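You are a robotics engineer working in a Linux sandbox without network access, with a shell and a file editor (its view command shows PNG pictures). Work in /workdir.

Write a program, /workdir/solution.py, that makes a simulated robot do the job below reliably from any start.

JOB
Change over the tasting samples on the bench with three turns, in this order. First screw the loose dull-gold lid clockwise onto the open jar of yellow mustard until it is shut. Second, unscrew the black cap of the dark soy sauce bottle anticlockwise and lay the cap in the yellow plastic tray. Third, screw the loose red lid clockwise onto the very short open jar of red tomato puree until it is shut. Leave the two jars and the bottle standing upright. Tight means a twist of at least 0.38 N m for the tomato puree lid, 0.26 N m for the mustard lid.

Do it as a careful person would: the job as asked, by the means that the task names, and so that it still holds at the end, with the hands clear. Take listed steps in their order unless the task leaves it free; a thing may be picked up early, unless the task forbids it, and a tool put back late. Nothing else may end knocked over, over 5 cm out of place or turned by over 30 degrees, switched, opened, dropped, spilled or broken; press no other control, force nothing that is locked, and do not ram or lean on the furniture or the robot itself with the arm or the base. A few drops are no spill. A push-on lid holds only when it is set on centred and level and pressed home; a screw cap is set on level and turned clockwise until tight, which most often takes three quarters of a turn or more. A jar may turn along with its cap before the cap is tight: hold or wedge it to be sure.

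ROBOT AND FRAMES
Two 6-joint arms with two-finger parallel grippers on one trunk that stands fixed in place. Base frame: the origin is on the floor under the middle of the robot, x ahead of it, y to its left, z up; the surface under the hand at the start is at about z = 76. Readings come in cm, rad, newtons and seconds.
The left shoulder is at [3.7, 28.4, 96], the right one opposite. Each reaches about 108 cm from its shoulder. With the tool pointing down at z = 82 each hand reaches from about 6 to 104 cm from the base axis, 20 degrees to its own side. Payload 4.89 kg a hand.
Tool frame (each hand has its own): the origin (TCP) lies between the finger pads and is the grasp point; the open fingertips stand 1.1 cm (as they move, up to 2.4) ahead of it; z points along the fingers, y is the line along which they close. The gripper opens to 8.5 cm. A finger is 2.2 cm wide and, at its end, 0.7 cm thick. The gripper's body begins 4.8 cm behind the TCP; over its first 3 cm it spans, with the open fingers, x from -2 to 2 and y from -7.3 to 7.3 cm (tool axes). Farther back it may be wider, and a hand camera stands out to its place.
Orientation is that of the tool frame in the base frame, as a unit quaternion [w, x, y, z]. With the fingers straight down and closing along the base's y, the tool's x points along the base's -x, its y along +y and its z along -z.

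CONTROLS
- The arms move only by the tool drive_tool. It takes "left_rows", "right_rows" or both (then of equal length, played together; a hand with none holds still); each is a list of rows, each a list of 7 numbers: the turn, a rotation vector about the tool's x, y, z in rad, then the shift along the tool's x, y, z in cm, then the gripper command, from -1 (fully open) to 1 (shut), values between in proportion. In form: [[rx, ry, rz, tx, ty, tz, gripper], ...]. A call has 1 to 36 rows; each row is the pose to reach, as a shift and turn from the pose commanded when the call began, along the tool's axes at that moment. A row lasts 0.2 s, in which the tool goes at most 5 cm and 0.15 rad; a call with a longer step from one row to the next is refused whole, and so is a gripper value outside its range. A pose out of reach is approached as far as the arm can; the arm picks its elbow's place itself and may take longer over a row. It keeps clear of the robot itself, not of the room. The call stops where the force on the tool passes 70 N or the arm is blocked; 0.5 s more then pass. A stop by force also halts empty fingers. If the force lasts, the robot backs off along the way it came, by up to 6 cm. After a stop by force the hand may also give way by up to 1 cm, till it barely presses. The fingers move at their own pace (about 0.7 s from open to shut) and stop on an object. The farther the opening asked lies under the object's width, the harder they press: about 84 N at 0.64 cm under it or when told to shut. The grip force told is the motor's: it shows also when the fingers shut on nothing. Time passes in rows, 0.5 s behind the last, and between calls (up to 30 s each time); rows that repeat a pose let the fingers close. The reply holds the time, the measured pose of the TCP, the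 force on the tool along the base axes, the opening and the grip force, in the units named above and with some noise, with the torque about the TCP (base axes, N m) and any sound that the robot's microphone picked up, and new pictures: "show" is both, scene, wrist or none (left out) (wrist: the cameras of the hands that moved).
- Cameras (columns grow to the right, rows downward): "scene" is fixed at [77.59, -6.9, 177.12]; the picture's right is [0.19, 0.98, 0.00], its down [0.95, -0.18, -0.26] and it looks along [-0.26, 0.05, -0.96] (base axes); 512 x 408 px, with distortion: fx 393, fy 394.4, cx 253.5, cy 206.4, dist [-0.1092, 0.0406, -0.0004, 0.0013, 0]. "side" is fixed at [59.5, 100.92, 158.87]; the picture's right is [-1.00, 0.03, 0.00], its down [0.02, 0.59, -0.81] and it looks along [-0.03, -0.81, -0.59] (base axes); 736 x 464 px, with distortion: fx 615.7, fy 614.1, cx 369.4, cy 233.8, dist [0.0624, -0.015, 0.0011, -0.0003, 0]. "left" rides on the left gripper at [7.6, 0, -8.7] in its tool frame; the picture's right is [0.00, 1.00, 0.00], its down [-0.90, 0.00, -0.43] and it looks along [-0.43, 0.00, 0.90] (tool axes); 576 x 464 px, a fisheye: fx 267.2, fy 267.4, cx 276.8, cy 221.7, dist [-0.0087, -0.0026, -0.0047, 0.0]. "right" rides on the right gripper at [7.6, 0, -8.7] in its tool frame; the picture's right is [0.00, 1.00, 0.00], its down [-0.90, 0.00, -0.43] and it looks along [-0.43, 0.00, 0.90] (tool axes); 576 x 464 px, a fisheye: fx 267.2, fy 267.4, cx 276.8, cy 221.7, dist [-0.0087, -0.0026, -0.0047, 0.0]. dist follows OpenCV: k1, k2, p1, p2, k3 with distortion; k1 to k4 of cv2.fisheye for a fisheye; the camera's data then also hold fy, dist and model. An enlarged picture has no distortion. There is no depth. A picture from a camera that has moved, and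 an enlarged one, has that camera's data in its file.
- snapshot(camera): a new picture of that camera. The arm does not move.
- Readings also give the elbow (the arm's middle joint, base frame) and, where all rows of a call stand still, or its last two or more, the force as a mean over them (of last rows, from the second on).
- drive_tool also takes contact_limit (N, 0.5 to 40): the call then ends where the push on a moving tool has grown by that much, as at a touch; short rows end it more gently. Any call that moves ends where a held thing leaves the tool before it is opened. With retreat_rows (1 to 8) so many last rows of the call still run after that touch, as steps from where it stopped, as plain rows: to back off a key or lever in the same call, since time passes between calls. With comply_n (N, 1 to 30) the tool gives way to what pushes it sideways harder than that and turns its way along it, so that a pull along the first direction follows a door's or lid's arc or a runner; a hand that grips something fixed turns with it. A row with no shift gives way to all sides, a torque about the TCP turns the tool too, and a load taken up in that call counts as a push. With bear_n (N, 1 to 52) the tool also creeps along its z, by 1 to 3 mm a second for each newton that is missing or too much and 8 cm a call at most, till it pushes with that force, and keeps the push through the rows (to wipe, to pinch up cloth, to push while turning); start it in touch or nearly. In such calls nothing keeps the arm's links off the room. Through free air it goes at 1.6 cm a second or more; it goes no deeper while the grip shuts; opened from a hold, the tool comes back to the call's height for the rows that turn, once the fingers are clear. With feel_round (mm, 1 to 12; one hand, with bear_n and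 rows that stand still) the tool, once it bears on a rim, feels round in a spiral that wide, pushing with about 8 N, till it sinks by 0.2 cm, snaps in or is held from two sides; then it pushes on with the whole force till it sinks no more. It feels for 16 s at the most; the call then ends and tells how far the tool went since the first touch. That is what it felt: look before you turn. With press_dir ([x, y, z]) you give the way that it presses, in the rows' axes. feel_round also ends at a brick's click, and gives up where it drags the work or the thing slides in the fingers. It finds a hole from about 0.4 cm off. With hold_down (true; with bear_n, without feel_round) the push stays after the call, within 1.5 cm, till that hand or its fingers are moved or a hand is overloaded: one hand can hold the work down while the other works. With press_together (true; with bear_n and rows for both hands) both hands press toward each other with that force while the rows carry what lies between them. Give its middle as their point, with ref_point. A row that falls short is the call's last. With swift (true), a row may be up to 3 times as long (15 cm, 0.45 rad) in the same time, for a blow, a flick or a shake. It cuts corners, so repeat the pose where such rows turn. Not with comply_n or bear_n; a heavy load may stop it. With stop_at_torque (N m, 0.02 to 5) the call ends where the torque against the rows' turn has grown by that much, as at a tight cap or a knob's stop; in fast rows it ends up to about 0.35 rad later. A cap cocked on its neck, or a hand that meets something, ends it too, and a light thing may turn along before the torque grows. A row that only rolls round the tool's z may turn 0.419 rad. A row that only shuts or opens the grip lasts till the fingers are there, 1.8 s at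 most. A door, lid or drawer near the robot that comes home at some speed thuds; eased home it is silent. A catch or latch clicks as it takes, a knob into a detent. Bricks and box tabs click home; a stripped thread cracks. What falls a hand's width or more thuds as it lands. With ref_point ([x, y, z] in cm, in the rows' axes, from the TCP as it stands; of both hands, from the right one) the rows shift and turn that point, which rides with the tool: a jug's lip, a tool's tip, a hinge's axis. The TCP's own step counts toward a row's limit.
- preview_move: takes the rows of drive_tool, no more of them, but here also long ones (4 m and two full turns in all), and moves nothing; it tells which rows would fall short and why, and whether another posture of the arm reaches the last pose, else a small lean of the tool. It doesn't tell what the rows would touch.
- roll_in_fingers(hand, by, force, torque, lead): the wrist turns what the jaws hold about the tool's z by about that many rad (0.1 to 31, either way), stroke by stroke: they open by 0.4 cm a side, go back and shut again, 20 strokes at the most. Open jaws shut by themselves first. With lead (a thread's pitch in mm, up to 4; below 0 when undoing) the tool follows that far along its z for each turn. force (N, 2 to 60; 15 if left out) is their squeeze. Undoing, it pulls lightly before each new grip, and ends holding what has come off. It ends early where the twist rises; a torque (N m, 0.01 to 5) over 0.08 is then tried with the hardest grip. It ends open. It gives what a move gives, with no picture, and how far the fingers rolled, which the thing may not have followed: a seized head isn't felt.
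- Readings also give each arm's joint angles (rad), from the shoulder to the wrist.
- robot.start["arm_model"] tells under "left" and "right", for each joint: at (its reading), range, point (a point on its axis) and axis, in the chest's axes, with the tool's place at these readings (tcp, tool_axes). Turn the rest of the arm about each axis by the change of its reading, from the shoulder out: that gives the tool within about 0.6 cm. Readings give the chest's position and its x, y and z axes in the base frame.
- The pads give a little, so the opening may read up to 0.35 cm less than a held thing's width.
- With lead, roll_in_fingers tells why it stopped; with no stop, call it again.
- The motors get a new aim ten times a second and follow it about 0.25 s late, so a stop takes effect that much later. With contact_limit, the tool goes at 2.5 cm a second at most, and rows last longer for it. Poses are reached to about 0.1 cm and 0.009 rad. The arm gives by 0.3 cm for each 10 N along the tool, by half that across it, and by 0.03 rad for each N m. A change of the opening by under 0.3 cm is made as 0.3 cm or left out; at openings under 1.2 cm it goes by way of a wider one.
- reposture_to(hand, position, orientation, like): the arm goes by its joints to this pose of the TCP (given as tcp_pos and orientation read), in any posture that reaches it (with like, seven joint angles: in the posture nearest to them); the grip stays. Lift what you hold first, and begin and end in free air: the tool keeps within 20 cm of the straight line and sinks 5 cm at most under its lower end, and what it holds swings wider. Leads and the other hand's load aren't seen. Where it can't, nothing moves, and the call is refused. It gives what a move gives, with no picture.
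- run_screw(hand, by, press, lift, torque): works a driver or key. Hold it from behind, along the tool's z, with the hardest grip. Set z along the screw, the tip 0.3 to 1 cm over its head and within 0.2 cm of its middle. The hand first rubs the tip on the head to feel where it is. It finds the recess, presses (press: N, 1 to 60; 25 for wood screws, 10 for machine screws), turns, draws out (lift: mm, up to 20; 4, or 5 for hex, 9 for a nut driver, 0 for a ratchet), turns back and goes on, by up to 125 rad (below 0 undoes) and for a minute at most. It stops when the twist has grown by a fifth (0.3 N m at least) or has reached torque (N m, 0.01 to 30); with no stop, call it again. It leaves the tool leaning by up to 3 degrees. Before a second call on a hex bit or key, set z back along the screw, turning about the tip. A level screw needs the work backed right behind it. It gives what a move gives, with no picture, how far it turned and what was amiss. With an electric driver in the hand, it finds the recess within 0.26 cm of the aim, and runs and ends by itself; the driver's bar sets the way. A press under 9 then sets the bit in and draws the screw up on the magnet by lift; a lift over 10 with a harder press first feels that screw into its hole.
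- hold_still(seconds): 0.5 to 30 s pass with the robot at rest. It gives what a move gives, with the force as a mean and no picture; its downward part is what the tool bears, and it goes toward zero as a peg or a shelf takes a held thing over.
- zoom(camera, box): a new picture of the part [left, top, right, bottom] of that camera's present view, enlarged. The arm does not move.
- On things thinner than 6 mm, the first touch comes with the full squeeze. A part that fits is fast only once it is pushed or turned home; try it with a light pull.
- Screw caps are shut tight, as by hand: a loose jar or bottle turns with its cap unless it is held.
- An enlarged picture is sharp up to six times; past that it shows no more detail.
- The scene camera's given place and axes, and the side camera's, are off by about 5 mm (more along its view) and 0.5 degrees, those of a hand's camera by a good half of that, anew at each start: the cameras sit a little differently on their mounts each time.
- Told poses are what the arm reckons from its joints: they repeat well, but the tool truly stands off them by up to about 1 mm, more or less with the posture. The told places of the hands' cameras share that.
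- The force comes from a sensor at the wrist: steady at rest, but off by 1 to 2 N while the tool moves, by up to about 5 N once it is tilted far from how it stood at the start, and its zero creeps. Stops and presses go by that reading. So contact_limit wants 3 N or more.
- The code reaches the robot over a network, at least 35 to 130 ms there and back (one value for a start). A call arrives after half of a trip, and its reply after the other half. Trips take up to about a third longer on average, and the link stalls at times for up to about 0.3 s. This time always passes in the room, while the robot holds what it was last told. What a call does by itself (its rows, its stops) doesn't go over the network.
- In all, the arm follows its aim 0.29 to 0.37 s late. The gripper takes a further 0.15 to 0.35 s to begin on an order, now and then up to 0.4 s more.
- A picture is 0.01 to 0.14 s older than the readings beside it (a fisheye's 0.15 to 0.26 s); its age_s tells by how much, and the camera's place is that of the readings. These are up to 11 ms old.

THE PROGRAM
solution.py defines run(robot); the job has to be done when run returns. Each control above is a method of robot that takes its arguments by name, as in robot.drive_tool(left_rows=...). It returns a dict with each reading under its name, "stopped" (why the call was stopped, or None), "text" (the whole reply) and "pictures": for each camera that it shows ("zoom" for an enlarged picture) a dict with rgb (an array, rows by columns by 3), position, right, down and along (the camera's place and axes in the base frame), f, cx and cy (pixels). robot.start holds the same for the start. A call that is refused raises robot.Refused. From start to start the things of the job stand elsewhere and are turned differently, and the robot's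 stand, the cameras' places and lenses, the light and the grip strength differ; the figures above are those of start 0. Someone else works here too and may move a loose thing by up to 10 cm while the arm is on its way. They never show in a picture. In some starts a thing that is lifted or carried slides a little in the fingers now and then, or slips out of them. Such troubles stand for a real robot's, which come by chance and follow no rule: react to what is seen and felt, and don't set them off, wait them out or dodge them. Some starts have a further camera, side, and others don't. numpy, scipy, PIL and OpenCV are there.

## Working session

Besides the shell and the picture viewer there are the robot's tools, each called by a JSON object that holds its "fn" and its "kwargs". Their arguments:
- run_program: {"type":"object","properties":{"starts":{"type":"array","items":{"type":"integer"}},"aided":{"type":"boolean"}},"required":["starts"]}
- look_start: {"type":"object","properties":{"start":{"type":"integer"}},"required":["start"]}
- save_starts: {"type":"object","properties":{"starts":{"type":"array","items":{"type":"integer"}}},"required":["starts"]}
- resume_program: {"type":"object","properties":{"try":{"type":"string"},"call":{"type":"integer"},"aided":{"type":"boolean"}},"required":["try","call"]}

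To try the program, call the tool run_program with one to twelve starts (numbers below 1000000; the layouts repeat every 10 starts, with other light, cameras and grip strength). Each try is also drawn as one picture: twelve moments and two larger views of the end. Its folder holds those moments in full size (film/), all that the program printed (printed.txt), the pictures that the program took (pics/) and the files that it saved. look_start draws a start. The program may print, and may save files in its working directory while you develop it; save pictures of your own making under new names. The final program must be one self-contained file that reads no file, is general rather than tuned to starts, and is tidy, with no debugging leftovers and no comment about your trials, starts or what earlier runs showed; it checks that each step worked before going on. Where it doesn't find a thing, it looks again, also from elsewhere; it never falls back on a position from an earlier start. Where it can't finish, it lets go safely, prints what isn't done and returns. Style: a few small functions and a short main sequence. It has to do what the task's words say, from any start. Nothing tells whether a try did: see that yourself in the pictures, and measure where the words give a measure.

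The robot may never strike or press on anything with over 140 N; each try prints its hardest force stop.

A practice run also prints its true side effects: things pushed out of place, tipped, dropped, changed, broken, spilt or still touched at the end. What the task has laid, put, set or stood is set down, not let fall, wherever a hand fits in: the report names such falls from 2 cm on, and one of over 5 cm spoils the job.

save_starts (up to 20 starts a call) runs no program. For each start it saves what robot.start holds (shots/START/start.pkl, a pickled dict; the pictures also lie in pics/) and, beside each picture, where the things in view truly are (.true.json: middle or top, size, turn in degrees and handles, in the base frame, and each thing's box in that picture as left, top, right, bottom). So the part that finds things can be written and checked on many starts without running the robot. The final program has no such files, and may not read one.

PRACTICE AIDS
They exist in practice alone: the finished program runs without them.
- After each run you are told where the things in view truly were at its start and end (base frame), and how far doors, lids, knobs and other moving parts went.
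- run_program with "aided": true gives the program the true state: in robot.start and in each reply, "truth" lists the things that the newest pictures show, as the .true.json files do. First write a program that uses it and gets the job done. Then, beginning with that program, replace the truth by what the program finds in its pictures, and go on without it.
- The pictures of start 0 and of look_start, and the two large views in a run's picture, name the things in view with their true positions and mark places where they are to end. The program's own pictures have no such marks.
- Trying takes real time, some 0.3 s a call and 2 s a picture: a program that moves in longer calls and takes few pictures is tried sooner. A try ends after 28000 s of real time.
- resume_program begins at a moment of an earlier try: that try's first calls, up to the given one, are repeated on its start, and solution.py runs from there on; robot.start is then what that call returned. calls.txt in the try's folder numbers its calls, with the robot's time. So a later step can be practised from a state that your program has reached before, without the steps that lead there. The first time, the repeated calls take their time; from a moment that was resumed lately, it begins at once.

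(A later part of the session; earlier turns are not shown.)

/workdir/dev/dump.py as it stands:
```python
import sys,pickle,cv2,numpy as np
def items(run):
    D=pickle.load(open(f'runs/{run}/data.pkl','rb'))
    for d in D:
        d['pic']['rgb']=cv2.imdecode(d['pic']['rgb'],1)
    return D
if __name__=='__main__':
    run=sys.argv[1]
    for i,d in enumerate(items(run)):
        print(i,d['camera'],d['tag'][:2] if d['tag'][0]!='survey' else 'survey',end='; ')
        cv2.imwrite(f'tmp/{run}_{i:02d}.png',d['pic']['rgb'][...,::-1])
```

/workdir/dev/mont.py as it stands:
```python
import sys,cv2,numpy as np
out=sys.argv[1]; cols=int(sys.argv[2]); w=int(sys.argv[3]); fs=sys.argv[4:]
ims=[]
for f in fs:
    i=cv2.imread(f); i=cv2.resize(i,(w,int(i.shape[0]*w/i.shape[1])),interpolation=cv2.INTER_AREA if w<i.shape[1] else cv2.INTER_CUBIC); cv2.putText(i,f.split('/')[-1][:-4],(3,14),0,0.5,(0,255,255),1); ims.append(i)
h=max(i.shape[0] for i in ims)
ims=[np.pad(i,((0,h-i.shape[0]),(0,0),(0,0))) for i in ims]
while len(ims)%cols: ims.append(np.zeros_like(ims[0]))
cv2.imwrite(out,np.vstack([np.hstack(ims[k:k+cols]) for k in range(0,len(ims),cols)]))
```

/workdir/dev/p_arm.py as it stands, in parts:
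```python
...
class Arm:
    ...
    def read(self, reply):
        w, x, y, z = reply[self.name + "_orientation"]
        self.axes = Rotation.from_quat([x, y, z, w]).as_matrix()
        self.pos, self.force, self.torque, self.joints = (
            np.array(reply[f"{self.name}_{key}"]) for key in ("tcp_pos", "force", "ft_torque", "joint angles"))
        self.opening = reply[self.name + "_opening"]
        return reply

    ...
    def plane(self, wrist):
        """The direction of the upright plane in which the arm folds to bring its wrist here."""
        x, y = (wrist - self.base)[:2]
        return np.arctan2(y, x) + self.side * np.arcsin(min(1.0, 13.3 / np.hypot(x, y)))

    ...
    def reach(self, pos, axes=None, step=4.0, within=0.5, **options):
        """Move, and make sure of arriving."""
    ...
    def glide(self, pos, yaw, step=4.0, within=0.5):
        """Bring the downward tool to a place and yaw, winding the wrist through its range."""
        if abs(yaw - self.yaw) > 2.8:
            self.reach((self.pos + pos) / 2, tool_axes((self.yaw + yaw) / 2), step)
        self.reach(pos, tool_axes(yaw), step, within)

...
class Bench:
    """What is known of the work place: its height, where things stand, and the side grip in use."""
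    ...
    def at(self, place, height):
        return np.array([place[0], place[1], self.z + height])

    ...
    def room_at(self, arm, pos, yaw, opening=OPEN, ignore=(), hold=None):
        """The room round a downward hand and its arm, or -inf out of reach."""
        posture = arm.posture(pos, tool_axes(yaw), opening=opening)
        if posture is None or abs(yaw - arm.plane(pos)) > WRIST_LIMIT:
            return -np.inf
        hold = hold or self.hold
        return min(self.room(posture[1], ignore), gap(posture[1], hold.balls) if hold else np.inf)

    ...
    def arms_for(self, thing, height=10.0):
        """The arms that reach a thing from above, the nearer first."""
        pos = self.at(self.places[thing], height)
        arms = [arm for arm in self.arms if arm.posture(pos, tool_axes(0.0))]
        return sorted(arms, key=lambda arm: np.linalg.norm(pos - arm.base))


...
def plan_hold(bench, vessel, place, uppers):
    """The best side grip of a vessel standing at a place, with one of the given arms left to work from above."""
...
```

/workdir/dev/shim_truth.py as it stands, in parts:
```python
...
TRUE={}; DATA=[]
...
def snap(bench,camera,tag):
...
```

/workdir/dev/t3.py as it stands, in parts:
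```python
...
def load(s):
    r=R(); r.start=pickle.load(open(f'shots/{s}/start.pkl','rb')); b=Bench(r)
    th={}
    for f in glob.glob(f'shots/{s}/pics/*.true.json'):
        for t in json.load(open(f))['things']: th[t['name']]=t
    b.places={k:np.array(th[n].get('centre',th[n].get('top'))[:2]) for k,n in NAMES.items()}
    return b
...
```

{"fn": "run_program", "kwargs": {"starts": [21,22,23,24,25,26], "aided": true}}

```text
start 21: the program ran to its end; ended at 456 s after 274 calls; force stops 0; side effects: none; picture: runs/014_start21/film.png
truly, at the start (base frame, cm): mustard jar middle [49.5, 10.1, 80.1], turned -136.0 degrees; soy sauce bottle middle [61.5, 14.0, 84.4], turned -64.0 degrees; tester tray top [75.9, 23.7, 76.4], turned 140.0 degrees; tomato puree jar middle [57.4, -15.0, 78.7], turned 15.0 degrees; soy sauce cap middle [61.5, 14.0, 91.8], turned -64.0 degrees; tomato puree lid middle [55.0, -29.0, 76.6], turned -90.0 degrees; mustard lid middle [55.0, 25.0, 76.6], turned -90.0 degrees; tasting dish middle [77.0, -20.0, 77.5], turned -90.0 degrees; tasting dish middle [77.0, -30.0, 77.5], turned -90.0 degrees; stock card middle [77.0, -1.0, 76.0], turned -87.0 degrees
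truly, at the end (base frame, cm): mustard jar middle [49.6, 9.9, 80.1], turned -137.0 degrees; soy sauce bottle middle [62.0, 11.0, 84.4], turned -65.0 degrees; tester tray top [75.9, 23.7, 76.4], turned 140.0 degrees; tomato puree jar middle [57.4, -15.0, 78.7], turned 15.0 degrees
truly, parts that move: power switch slides from 0 (shut) to 10 (open) mm: 10 at the start, 10 to 10 on the way, 10 at the end; clear key slides from 0 (shut) to 3 (open) mm: -0 at the start, -0 to -0 on the way, -0 at the end; relish carton front flap turns from 0 (shut) to 150 (open) degrees: -0 at the start, -0 to -0 on the way, -0 at the end; top drawer slides from 0 (shut) to 645 (open) mm: 0 at the start, 0 to 0 on the way, 0 at the end; print key slides from 0 (shut) to 3 (open) mm: -0 at the start, -0 to -0 on the way, -0 at the end; second drawer slides from 0 (shut) to 645 (open) mm: 0 at the start, 0 to 0 on the way, 0 at the end; left stock cupboard door turns from 0 (shut) to 108 (open) degrees: 0 at the start, 0 to 0 on the way, 0 at the end; label printer hood turns from 0 (shut) to 100 (open) degrees: -0 at the start, -0 to -0 on the way, -0 at the end
   press z 86.54 Fz 5.7  86.55
   feel z 85.89 Fz 1.1 the left tool went since the first touch: [0.08, -0.16, -0.6
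   relaxed z 85.89 Fz 5.3 
   screw 4.65 0.45 z 85.63 Fz 10.0 
   [truth] moved soy bottle [61.5 14.  84.4] [61.9 11.  84.4] ('again', 'soy bottle')
   off after 2 z 94.32 Fz 0.0 
   press z 82.34 Fz 5.6  83.62
   screw 4.60 0.59 z 82.14 Fz 7.7

start 22: the program ran to its end; ended at 68 s after 41 calls; force stops 0; side effects: mustard is still touched; mustard/cap is still touched; picture: runs/014_start22/film.png
truly, at the start (base frame, cm): mustard jar middle [70.1, 22.3, 80.1], turned -28.0 degrees; soy sauce bottle middle [69.9, -6.0, 84.4], turned 142.0 degrees; tester tray top [85.2, 28.4, 76.4], turned -137.0 degrees; tomato puree jar middle [59.7, -21.0, 78.7], turned -154.0 degrees; soy sauce cap middle [69.9, -6.0, 91.8], turned 142.0 degrees; tomato puree lid middle [60.0, -29.0, 76.6], turned -90.0 degrees; mustard lid middle [60.0, 25.0, 76.6], turned -90.0 degrees; mint dip lid middle [83.7, 54.2, 85.8], turned -58.0 degrees; red chilli sauce cap middle [93.5, 54.5, 95.2], turned -84.0 degrees; tasting dish middle [82.0, -20.0, 77.5], turned -90.0 degrees; tray for opened packs middle [85.2, 28.4, 77.7], turned -137.0 degrees
truly, at the end (base frame, cm): mustard jar middle [70.1, 22.3, 80.2], turned -28.0 degrees; soy sauce bottle middle [69.9, -6.0, 84.4], turned 142.0 degrees; tester tray top [85.2, 28.4, 76.4], turned -137.0 degrees; tomato puree jar middle [59.7, -21.0, 78.7], turned -154.0 degrees; mustard lid middle [60.0, 2.8, 81.5], turned -97.0 degrees; soy sauce cap middle [69.9, -6.0, 91.8], turned 142.0 degrees; tray for opened packs middle [85.2, 28.4, 77.7], turned -137.0 degrees; stock card middle [82.0, -1.0, 76.0], turned -87.0 degrees; rubber stamp middle [95.0, 5.5, 79.9], turned -90.0 degrees; power switch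 middle [100.9, 25.0, 79.9], slid to 1.0 (shut 0.0, open 1.0); tasting dish middle [82.0, -20.0, 77.5], turned -90.0 degrees; tomato puree lid middle [60.0, -29.0, 76.6], turned -90.0 degrees; mint dip jar middle [83.7, 54.2, 81.4], turned -58.0 degrees; mint dip lid middle [83.7, 54.2, 85.8], turned -58.0 degrees; print key middle [104.4, 23.0, 84.4], slid to -0.0 (shut 0.0, open 0.3); clear key middle [104.4, 18.0, 84.4], slid to -0.0 (shut 0.0, open 0.3)
truly, parts that move: clear key slides from 0 (shut) to 3 (open) mm: -0 at the start, -0 to -0 on the way, -0 at the end; power switch slides from 0 (shut) to 10 (open) mm: 10 at the start, 10 to 10 on the way, 10 at the end; print key slides from 0 (shut) to 3 (open) mm: -0 at the start, -0 to -0 on the way, -0 at the end
setback: the right hand has no free way
   left [69.46 22.95 80.61] 5.2 [-0.218  0.695  0.     1.803  0.344 -0.672 -0.475]
   right [60.    2.79 83.03] 4.91 [ 0.499  0.672  0.     1.494  2.164  1.569 -2.672]
   {'mustard jar': [70.1, 22.3, 80.2], 'soy bottle': [69.9, -6.0, 84.4], 'tray': [85.2, 28.4, 76.4], 'puree jar': [59.7, -21.0, 78.7], 'mustard lid': [60.0, 2.8, 81.5], 'soy cap': [69.9, -6.0, 91.8], 'puree lid': [60.0, -29.0, 76.6]}

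start 23: the program ran to its end; ended at 452 s after 251 calls; force stops 0; side effects: none; picture: runs/014_start23/film.png
truly, at the start (base frame, cm): mustard jar middle [64.8, 38.7, 80.1], turned 114.0 degrees; soy sauce bottle middle [55.0, 1.4, 84.4], turned 125.0 degrees; tester tray top [89.0, 22.8, 76.4], turned -177.0 degrees; tomato puree jar middle [55.6, -19.9, 78.7], turned -29.0 degrees; soy sauce cap middle [55.0, 1.4, 91.8], turned 125.0 degrees; mustard lid middle [60.0, 25.0, 76.6], turned -90.0 degrees; mint dip lid middle [83.7, 54.2, 85.8], turned -58.0 degrees; tomato puree lid middle [60.0, -29.0, 76.6], turned -90.0 degrees; red chilli sauce cap middle [93.5, 54.5, 95.2], turned -84.0 degrees; mint dip jar middle [83.7, 54.2, 81.4], turned -58.0 degrees; burger dip lid middle [83.5, 63.5, 85.8], turned -91.0 degrees; tray for opened packs middle [89.0, 22.8, 77.7], turned -177.0 degrees; red chilli sauce bottle middle [93.5, 54.5, 86.1], turned -84.0 degrees; tasting dish middle [82.0, -20.0, 77.5], turned -90.0 degrees; green chilli sauce cap middle [94.0, 64.0, 95.2], turned -72.0 degrees; burger dip jar middle [83.5, 63.5, 81.4], turned -91.0 degrees
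truly, at the end (base frame, cm): mustard jar middle [64.7, 38.7, 80.1], turned 114.0 degrees; soy sauce bottle middle [55.0, 1.5, 84.4], turned 125.0 degrees; tester tray top [89.0, 22.8, 76.4], turned -177.0 degrees; tomato puree jar middle [55.6, -19.8, 78.7], turned -28.0 degrees; mustard lid middle [64.7, 38.7, 84.0], turned 6.0 degrees
truly, parts that move: power switch slides from 0 (shut) to 10 (open) mm: 10 at the start, 10 to 10 on the way, 10 at the end; print key slides from 0 (shut) to 3 (open) mm: -0 at the start, -0 to -0 on the way, -0 at the end; left stock cupboard door turns from 0 (shut) to 108 (open) degrees: 0 at the start, 0 to 0 on the way, 0 at the end; clear key slides from 0 (shut) to 3 (open) mm: -0 at the start, -0 to -0 on the way, -0 at the end; label printer hood turns from 0 (shut) to 100 (open) degrees: -0 at the start, -0 to -0 on the way, -0 at the end
   press z 86.67 Fz 7.1  86.69
   feel z 86.04 Fz 0.9 the left tool went since the first touch: [0.06, -0.02, -0.6
   relaxed z 86.04 Fz 7.5 
   screw 4.65 0.47 z 85.83 Fz 7.9 
   off after 2 z 94.52 Fz -0.6 
   press z 83.32 Fz 0.1  83.66
   feel z 83.09 Fz 5.9 the left tool went since the first touch: [-0.07, 0.03, 0.0]
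   relaxed z 83.09 Fz 6.2 
   screw 4.60 0.62 z 82.95 Fz 6.5

start 24: the program ran to its end; ended at 408 s after 238 calls; force stops 0; side effects: none; picture: runs/014_start24/film.png
truly, at the start (base frame, cm): mustard jar middle [61.3, 32.0, 80.1], turned -25.0 degrees; soy sauce bottle middle [69.2, 0.4, 84.4], turned 38.0 degrees; tester tray top [82.7, 13.7, 76.4], turned 157.0 degrees; tomato puree jar middle [55.0, -19.5, 78.7], turned 85.0 degrees; soy sauce cap middle [69.2, 0.4, 91.8], turned 38.0 degrees; mustard lid middle [60.0, 20.0, 76.6], turned -90.0 degrees; tomato puree lid middle [60.0, -34.0, 76.6], turned -90.0 degrees; tasting dish middle [82.0, -25.0, 77.5], turned -90.0 degrees; tasting dish middle [82.0, -35.0, 77.5], turned -90.0 degrees; sponge middle [82.0, -47.0, 77.6]
truly, at the end (base frame, cm): mustard jar middle [61.3, 32.0, 80.1], turned -24.0 degrees; soy sauce bottle middle [69.2, 0.4, 84.4], turned 38.0 degrees; tester tray top [82.7, 13.7, 76.4], turned 157.0 degrees; tomato puree jar middle [55.1, -19.5, 78.7], turned 85.0 degrees; mustard lid middle [61.3, 32.0, 84.0], turned 6.0 degrees
truly, parts that move: power switch slides from 0 (shut) to 10 (open) mm: 10 at the start, 10 to 10 on the way, 10 at the end; print key slides from 0 (shut) to 3 (open) mm: -0 at the start, -0 to -0 on the way, -0 at the end; second drawer slides from 0 (shut) to 645 (open) mm: 0 at the start, 0 to 0 on the way, 0 at the end; clear key slides from 0 (shut) to 3 (open) mm: -0 at the start, -0 to -0 on the way, -0 at the end; label printer hood turns from 0 (shut) to 100 (open) degrees: -0 at the start, -0 to -0 on the way, -0 at the end; left stock cupboard door turns from 0 (shut) to 108 (open) degrees: 0 at the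 start, 0 to 0 on the way, 0 at the end
   press z 85.96 Fz 7.5  86.60
   screw 4.65 0.47 z 85.78 Fz 6.5 
   off after 3 z 94.46 Fz -0.1 
   press z 83.16 Fz 7.8  83.72
   screw 4.60 0.60 z 82.96 Fz 4.5

start 25: the program ran to its end; ended at 132 s after 74 calls; force stops 0; side effects: mustard is still touched; mustard/cap is still touched; picture: runs/014_start25/film.png
truly, at the start (base frame, cm): mustard jar middle [71.7, 11.5, 80.1], turned -41.0 degrees; soy sauce bottle middle [62.3, 4.1, 84.4], turned 65.0 degrees; tester tray top [72.8, 32.8, 76.4], turned -80.0 degrees; tomato puree jar middle [54.2, -14.7, 78.7], turned -29.0 degrees; soy sauce cap middle [62.3, 4.1, 91.8], turned 65.0 degrees; mustard lid middle [55.0, 25.0, 76.6], turned -90.0 degrees; tomato puree lid middle [55.0, -29.0, 76.6], turned -90.0 degrees; tray for opened packs middle [72.8, 32.8, 77.7], turned -80.0 degrees
truly, at the end (base frame, cm): mustard jar middle [72.2, 15.5, 80.2], turned -42.0 degrees; soy sauce bottle middle [62.3, 4.1, 84.4], turned 65.0 degrees; tester tray top [72.8, 32.8, 76.4], turned -80.0 degrees; tomato puree jar middle [54.2, -14.7, 78.7], turned -29.0 degrees; mustard lid middle [72.2, 15.5, 85.1], turned -100.0 degrees; soy sauce cap middle [62.3, 4.1, 91.8], turned 65.0 degrees; tray for opened packs middle [72.8, 32.8, 77.7], turned -80.0 degrees; stock card middle [77.0, -1.0, 76.0], turned -87.0 degrees; rubber stamp middle [90.0, 5.5, 79.9], turned -90.0 degrees; power switch middle [95.9, 25.0, 79.9], slid to 1.0 (shut 0.0, open 1.0); clear key middle [99.4, 18.0, 84.4], slid to -0.0 (shut 0.0, open 0.3); print key middle [99.4, 23.0, 84.4], slid to -0.0 (shut 0.0, open 0.3); ink pad middle [90.0, -8.0, 76.8], turned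 -90.0 degrees; label printer hood middle [108.0, 20.9, 84.5], turned to -0.0 degrees (shut 0.0, open 100.0); tasting dish middle [77.0, -20.0, 77.5], turned -90.0 degrees; price station middle [104.1, 27.0, 86.5], turned -90.0 degrees
truly, parts that move: power switch slides from 0 (shut) to 10 (open) mm: 10 at the start, 10 to 10 on the way, 10 at the end; clear key slides from 0 (shut) to 3 (open) mm: -0 at the start, -0 to -0 on the way, -0 at the end; relish carton front flap turns from 0 (shut) to 150 (open) degrees: -0 at the start, -0 to -0 on the way, -0 at the end; print key slides from 0 (shut) to 3 (open) mm: -0 at the start, -0 to -0 on the way, -0 at the end; label printer hood turns from 0 (shut) to 100 (open) degrees: -0 at the start, -0 to -0 on the way, -0 at the end
   [truth] moved mustard jar [71.7 11.5 80.1] [72.2 15.5 80.1] ('pin', 'mustard jar', array([72.17042379, 15.5304003 ]))
   press z 84.45 Fz 6.0  86.58
   screw 0.25 0.60 z 84.19 Fz 2.4 
setback: the mustard lid is cocked
   left [71.31 15.72 80.65] 5.35 [ 0.183  0.66   0.     1.833  0.571 -1.55  -0.009]
   right [72.26 15.48 84.19] 4.83 [ 0.562  1.107  0.     0.635  1.744  1.571 -2.604]
   {'mustard jar': [72.2, 15.5, 80.2], 'soy bottle': [62.3, 4.1, 84.4], 'tray': [72.8, 32.8, 76.4], 'puree jar': [54.2, -14.7, 78.7], 'puree lid': [55.0, -29.0, 76.6], 'soy cap': [62.3, 4.1, 91.8], 'mustard lid': [72.2, 15.5, 85.1]}

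start 26: the program ran to its end; ended at 460 s after 270 calls; force stops 0; side effects: none; picture: runs/014_start26/film.png
truly, at the start (base frame, cm): mustard jar middle [52.9, -2.8, 80.1], turned 132.0 degrees; soy sauce bottle middle [64.8, 2.9, 84.4], turned 71.0 degrees; tester tray top [72.4, 27.1, 76.4], turned 75.0 degrees; tomato puree jar middle [64.4, -35.4, 78.7], turned 91.0 degrees; soy sauce cap middle [64.8, 2.9, 91.8], turned 71.0 degrees; tomato puree lid middle [55.0, -29.0, 76.6], turned -90.0 degrees; mustard lid middle [55.0, 25.0, 76.6], turned -90.0 degrees; tray for opened packs middle [72.4, 27.1, 77.7], turned 75.0 degrees; tasting dish middle [77.0, -30.0, 77.5], turned -90.0 degrees; tasting dish middle [77.0, -20.0, 77.5], turned -90.0 degrees; stock card middle [77.0, -1.0, 76.0], turned -87.0 degrees; sponge middle [77.0, -42.0, 77.6]; rubber stamp middle [90.0, 5.5, 79.9], turned -90.0 degrees; clear key middle [99.4, 18.0, 84.4], slid to -0.0 (shut 0.0, open 0.3); print key middle [99.4, 23.0, 84.4], slid to -0.0 (shut 0.0, open 0.3)
truly, at the end (base frame, cm): mustard jar middle [52.9, -2.8, 80.1], turned 132.0 degrees; soy sauce bottle middle [68.5, 3.3, 84.4], turned 71.0 degrees; tester tray top [72.4, 27.1, 76.4], turned 75.0 degrees; tomato puree jar middle [66.5, -23.6, 78.7], turned 90.0 degrees
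truly, parts that move: clear key slides from 0 (shut) to 3 (open) mm: -0 at the start, -0 to -0 on the way, -0 at the end; print key slides from 0 (shut) to 3 (open) mm: -0 at the start, -0 to -0 on the way, -0 at the end; power switch slides from 0 (shut) to 10 (open) mm: 10 at the start, 10 to 10 on the way, 10 at the end; relish carton front flap turns from 0 (shut) to 150 (open) degrees: -0 at the start, -0 to -0 on the way, -0 at the end; top drawer slides from 0 (shut) to 645 (open) mm: 0 at the start, 0 to 0 on the way, 0 at the end; second drawer slides from 0 (shut) to 645 (open) mm: 0 at the start, 0 to 0 on the way, 0 at the end; left stock cupboard door turns from 0 (shut) to 108 (open) degrees: 0 at the start, 0 to 0 on the way, 0 at the end; check scale tare button slides from 0 (shut) to 2 (open) mm: -0 at the start, -0 to -0 on the way, -0 at the end
   press z 86.52 Fz 7.0  86.60
   feel z 85.94 Fz 1.6 the right tool went since the first touch: [-0.11, 0.09, -0.
   relaxed z 85.93 Fz 8.2 
   screw 4.65 0.42 z 85.80 Fz 11.3 
   [truth] moved soy bottle [64.8  2.9 84.4] [68.5  3.2 84.4] ('again', 'soy bottle')
   off after 2 z 94.51 Fz -0.7 
   [truth] moved puree jar [ 64.4 -35.4  78.7] [ 66.5 -23.6  78.7] ('pin', 'puree jar', array([ 66.55243883, -23.55390125]))
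   press z 83.13 Fz 5.6  83.68
   screw 4.60 0.61 z 82.92 Fz 7.1
```

```bash
cd /workdir && cat > dev/h1.py <<'EOF'
import sys,pickle,numpy as np
for run in sys.argv[1:]:
    D=pickle.load(open(f'runs/{run}/data.pkl','rb')); out=[]
    for i,d in enumerate(D):
        if d['tag'][0]=='hand':
            pos,ax,o=d['arms'][d['camera']]; k=d['tag'][1]
            out.append(f"{i}:{k[:4]} {np.round(ax.T@(d['true'][k]-pos),2).tolist()} o{o} t{d['true'][k+'_t'][0]}")
    print(run,' | '.join(out))
EOF
python3 dev/h1.py 014_start2{1,2,3,4,5,6}; tail -12 runs/014_start25/calls.txt; python3 dev/dump.py 014_start25; ls runs/014_start25/pics | tail -5
```

```text
014_start21 8:must [0.0, 0.01, 1.56] o4.91 t0 | 11:must [-0.09, 0.01, 1.69] o4.91 t0 | 22:soy  [-0.0, -0.01, 1.36] o3.31 t1 | 23:soy  [-0.0, -0.05, 1.05] o3.28 t0 | 32:pure [-0.08, 0.04, 1.64] o5.36 t0 | 35:pure [-0.04, -0.01, 0.91] o5.28 t0
014_start22 8:must [-0.01, -0.04, 1.6] o4.96 t0
014_start23 8:must [0.07, -0.05, 1.75] o4.97 t0 | 11:must [0.05, -0.01, 1.76] o4.97 t0 | 21:soy  [-0.06, -0.12, 1.61] o3.36 t0 | 22:soy  [-0.04, -0.06, 1.64] o3.36 t0 | 31:pure [-0.01, -0.08, 1.65] o5.35 t0 | 34:pure [-0.0, -0.02, 1.7] o5.32 t0
014_start24 8:must [0.03, -0.03, 1.65] o4.95 t0 | 11:must [-0.02, 0.02, 1.66] o4.95 t0 | 21:soy  [0.08, 0.02, 1.21] o3.33 t0 | 22:soy  [0.01, 0.04, 1.26] o3.33 t1 | 32:pure [-0.0, -0.1, 1.72] o5.35 t0 | 35:pure [-0.05, -0.06, 1.71] o5.35 t0
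014_start25 10:must [-0.03, 0.01, 1.62] o4.91 t0 | 13:must [-0.05, -0.01, -0.95] o4.83 t1
014_start26 8:must [-0.15, 0.02, 1.59] o4.96 t0 | 11:must [-0.1, -0.01, 1.6] o4.96 t1 | 23:soy  [0.04, -0.03, 1.53] o3.37 t1 | 24:soy  [0.02, 0.05, 1.58] o3.37 t0 | 34:pure [0.08, -0.02, 1.69] o5.36 t0 | 37:pure [0.05, 0.02, 1.65] o5.36 t0
63 113.6 s drive_tool
64 115.9 s drive_tool
65 118.2 s drive_tool
66 121.3 s drive_tool
67 124.4 s drive_tool
68 125.5 s drive_tool
69 125.6 s snapshot
70 126.5 s drive_tool
71 127.9 s drive_tool
72 130.6 s drive_tool
73 131.7 s drive_tool
74 131.9 s snapshot
0 scene survey; 1 left survey; 2 left survey; 3 right survey; 4 right survey; 5 left ('pin', 'mustard jar'); 6 left ('pin', 'mustard jar'); 7 right ('pin', 'mustard jar'); 8 right ('pin', 'mustard jar'); 9 right ('pin', 'mustard lid'); 10 right ('hand', 'mustard lid'); 11 left ('again', 'mustard jar'); 12 left ('again', 'mustard jar'); 13 right ('hand', 'mustard lid'); 14 scene ('setback',); 077_left.png
087_right.json
087_right.png
093_scene.json
093_scene.png
```

```bash
cd /workdir && python3 dev/dump.py 014_start21 >/dev/null; python3 dev/mont.py tmp/m.png 3 576 tmp/014_start25_10.png tmp/014_start25_13.png tmp/014_start21_32.png tmp/014_start21_35.png tmp/014_start21_22.png tmp/014_start21_23.png; sed -n 45,70p runs/014_start25/calls.txt | tr '\n' ';'
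```

```text
45 81.3 s drive_tool;46 83.9 s drive_tool;47 84.8 s drive_tool;48 86.9 s drive_tool;49 88.2 s drive_tool;50 88.4 s snapshot;51 89.5 s drive_tool;52 92.6 s drive_tool;53 95.7 s drive_tool;54 97.8 s drive_tool;55 99.2 s drive_tool;56 103.5 s reposture_to;57 105.4 s drive_tool;58 107.1 s drive_tool;59 107.2 s snapshot;60 109.0 s drive_tool;61 109.1 s snapshot;62 112.7 s drive_tool;63 113.6 s drive_tool;64 115.9 s drive_tool;65 118.2 s drive_tool;66 121.3 s drive_tool;67 124.4 s drive_tool;68 125.5 s drive_tool;69 125.6 s snapshot;70 126.5 s drive_tool;
```

View /workdir/tmp/m.png

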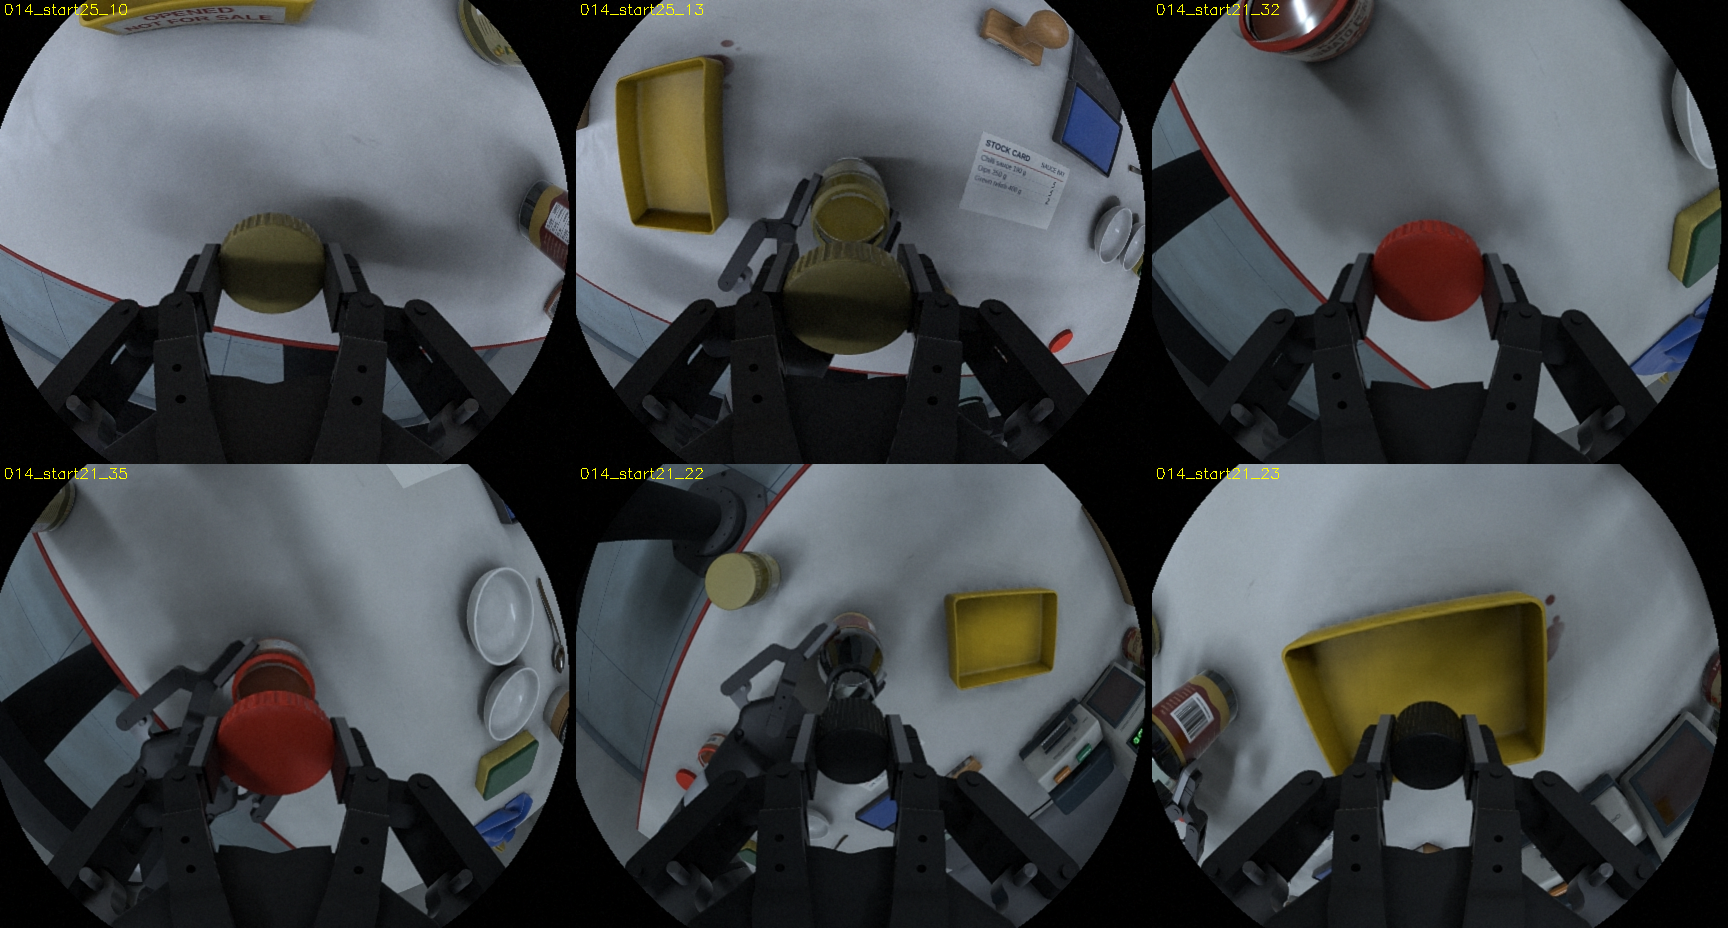

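```bash
cd /workdir && cat > dev/e8.py <<'EOF'
def run(robot):
    bench=Bench(robot); arm=bench.arms[1]; arm.grip=1.0
    def rel(tag):
        o=snap(bench,'right',('hand','mustard lid')); print(tag,np.round(arm.axes.T@(TRUE['mustard lid']-arm.pos),2),TRUE['mustard lid_t'],arm.opening,o.get('right_grip_force'))
    rel('start')
    for k in range(3):
        r=arm.read(robot.hold_still(seconds=5)); rel('still %s'%r['right_grip_force'])
    for k in range(6):
        arm.reach(arm.pos+np.array([0,0,3.0]),step=1.0); rel('up')
    for k in range(6):
        arm.reach(arm.pos+np.array([0,-8.0*(-1)**k,0]),step=3.0); rel('side')
    for k in range(4):
        arm.glide(arm.pos,arm.yaw+0.8*(-1)**k); rel('turn')
EOF
cat dev/p_head.py dev/p_arm.py dev/shim_truth.py dev/p_job.py dev/e8.py > solution.py
```

```text
(no output)
```

{"fn": "resume_program", "kwargs": {"try": "014_start25", "call": 49, "aided": true}}

```text
start 25: the program ran to its end; ended at 133 s after 39 calls; force stops 0; side effects: mustard/cap is still touched; picture: runs/015_start25/film.png
truly, at the start (base frame, cm): mustard jar middle [71.7, 11.5, 80.1], turned -41.0 degrees; soy sauce bottle middle [62.3, 4.1, 84.4], turned 65.0 degrees; tester tray top [72.8, 32.8, 76.4], turned -80.0 degrees; tomato puree jar middle [54.2, -14.7, 78.7], turned -29.0 degrees; soy sauce cap middle [62.3, 4.1, 91.8], turned 65.0 degrees; mustard lid middle [55.0, 25.0, 76.6], turned -90.0 degrees; tomato puree lid middle [55.0, -29.0, 76.6], turned -90.0 degrees; tray for opened packs middle [72.8, 32.8, 77.7], turned -80.0 degrees
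truly, at the end (base frame, cm): mustard jar middle [72.2, 15.5, 80.1], turned -41.0 degrees; soy sauce bottle middle [62.3, 4.1, 84.4], turned 65.0 degrees; tester tray top [72.8, 32.8, 76.4], turned -80.0 degrees; tomato puree jar middle [54.2, -14.7, 78.7], turned -29.0 degrees; mustard lid middle [54.8, 25.3, 98.9], turned -107.0 degrees; soy sauce cap middle [62.3, 4.1, 91.8], turned 65.0 degrees; tray for opened packs middle [72.8, 32.8, 77.7], turned -80.0 degrees; mint dip lid middle [78.7, 54.2, 85.8], turned -58.0 degrees; stock card middle [77.0, -1.0, 76.0], turned -87.0 degrees; mint dip jar middle [78.7, 54.2, 81.4], turned -58.0 degrees; red chilli sauce cap middle [88.5, 54.5, 95.2], turned -84.0 degrees
truly, parts that move: power switch slides from 0 (shut) to 10 (open) mm: 10 at the start, 10 to 10 on the way, 10 at the end; clear key slides from 0 (shut) to 3 (open) mm: -0 at the start, -0 to -0 on the way, -0 at the end; relish carton front flap turns from 0 (shut) to 150 (open) degrees: -0 at the start, -0 to -0 on the way, -0 at the end; print key slides from 0 (shut) to 3 (open) mm: -0 at the start, -0 to -0 on the way, -0 at the end; label printer hood turns from 0 (shut) to 100 (open) degrees: -0 at the start, -0 to -0 on the way, -0 at the end
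start [-0.02  0.    1.64] (0, -90.0) 4.91 None
still 76.6 [-0.03  0.01  1.64] (0, -90.0) 4.91 None
still 76.9 [-0.03  0.01  1.64] (0, -90.0) 4.91 None
still 76.5 [-0.03  0.01  1.64] (0, -90.0) 4.91 None
up [-0.03  0.01  1.61] (0, -90.0) 4.91 None
up [-0.06  0.    1.58] (0, -90.0) 4.91 None
up [-0.03 -0.01  1.63] (0, -90.0) 4.91 None
up [-0.11  0.03  1.54] (0, -90.0) 4.91 None
up [-0.07  0.01  1.64] (0, -90.0) 4.91 None
up [-0.05 -0.07  1.63] (0, -90.0) 4.91 None
side [-0.03  0.01  1.07] (0, -88.0) 4.87 None
side [-0.04 -0.03  1.09] (0, -88.0) 4.87 None
side [-0.09  0.    1.01] (0, -88.0) 4.87 None
side [-0.02  0.01  1.11] (0, -88.0) 4.87 None
side [-0.05  0.03  0.75] (1, -87.0) 4.87 None
side [-0.04 -0.01  0.81] (1, -87.0) 4.87 None
turn [0.01 0.01 0.78] (1, -62.0) 4.87 None
turn [-0.    0.01  0.72] (1, -107.0) 4.87 None
turn [-0.03  0.01  0.25] (1, -62.0) 4.87 None
turn [-0.11 -0.07  0.3 ] (1, -107.0) 4.87 None
```

```bash
cd /workdir && cat > dev/t6.py <<'EOF'
exec(open('dev/t3.py').read().split("if __name__")[0]); exec(open('dev/p_job.py').read())
b=load(2); ups=b.arms_for('mustard lid',6); print([a.name for a in ups])
h=plan_hold(b,'mustard jar',b.places['mustard jar'],ups); b.places.pop('mustard lid'); b.hold=h
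print(h.arm.name,h.pos,h.axes[:,2],h.yaws)
arm=b.arms[1]; start=np.array([60,2.79,83.03]); y0=2.672+0.499
for z in (83,90,99,103):
    print(z,[round(b.room_at(arm,np.array([*(start[:2]+t*(b.places['mustard jar']-start[:2])),z]),y0+t*(h.yaws[1]-y0),4.9),1) for t in np.linspace(0,1,8)], arm.plane(start), arm.plane(b.at(b.places['mustard jar'],10)))
EOF
python3 dev/t6.py
```

```text
['left', 'right']
left [69.42427182 22.95254312 80.64289781] [ 0.67572818 -0.65254312 -0.34289781] (np.float64(1.573647782712288), np.float64(3.1736477827122878))
83 [np.float64(4.5), np.float64(5.6), np.float64(6.5), np.float64(5.0), np.float64(2.0), np.float64(-0.3), np.float64(-2.5), np.float64(-1.2)] 0.5015974780147492 0.6398934283835831
90 [np.float64(6.1), np.float64(6.2), np.float64(7.1), np.float64(7.9), np.float64(5.6), np.float64(4.1), np.float64(3.0), -inf] 0.5015974780147492 0.6398934283835831
99 [np.float64(9.1), np.float64(9.6), np.float64(10.8), np.float64(12.4), np.float64(10.1), np.float64(8.1), -inf, -inf] 0.5015974780147492 0.6398934283835831
103 [np.float64(11.6), np.float64(12.1), np.float64(13.0), np.float64(14.4), np.float64(12.4), np.float64(10.7), -inf, -inf] 0.5015974780147492 0.6398934283835831
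```

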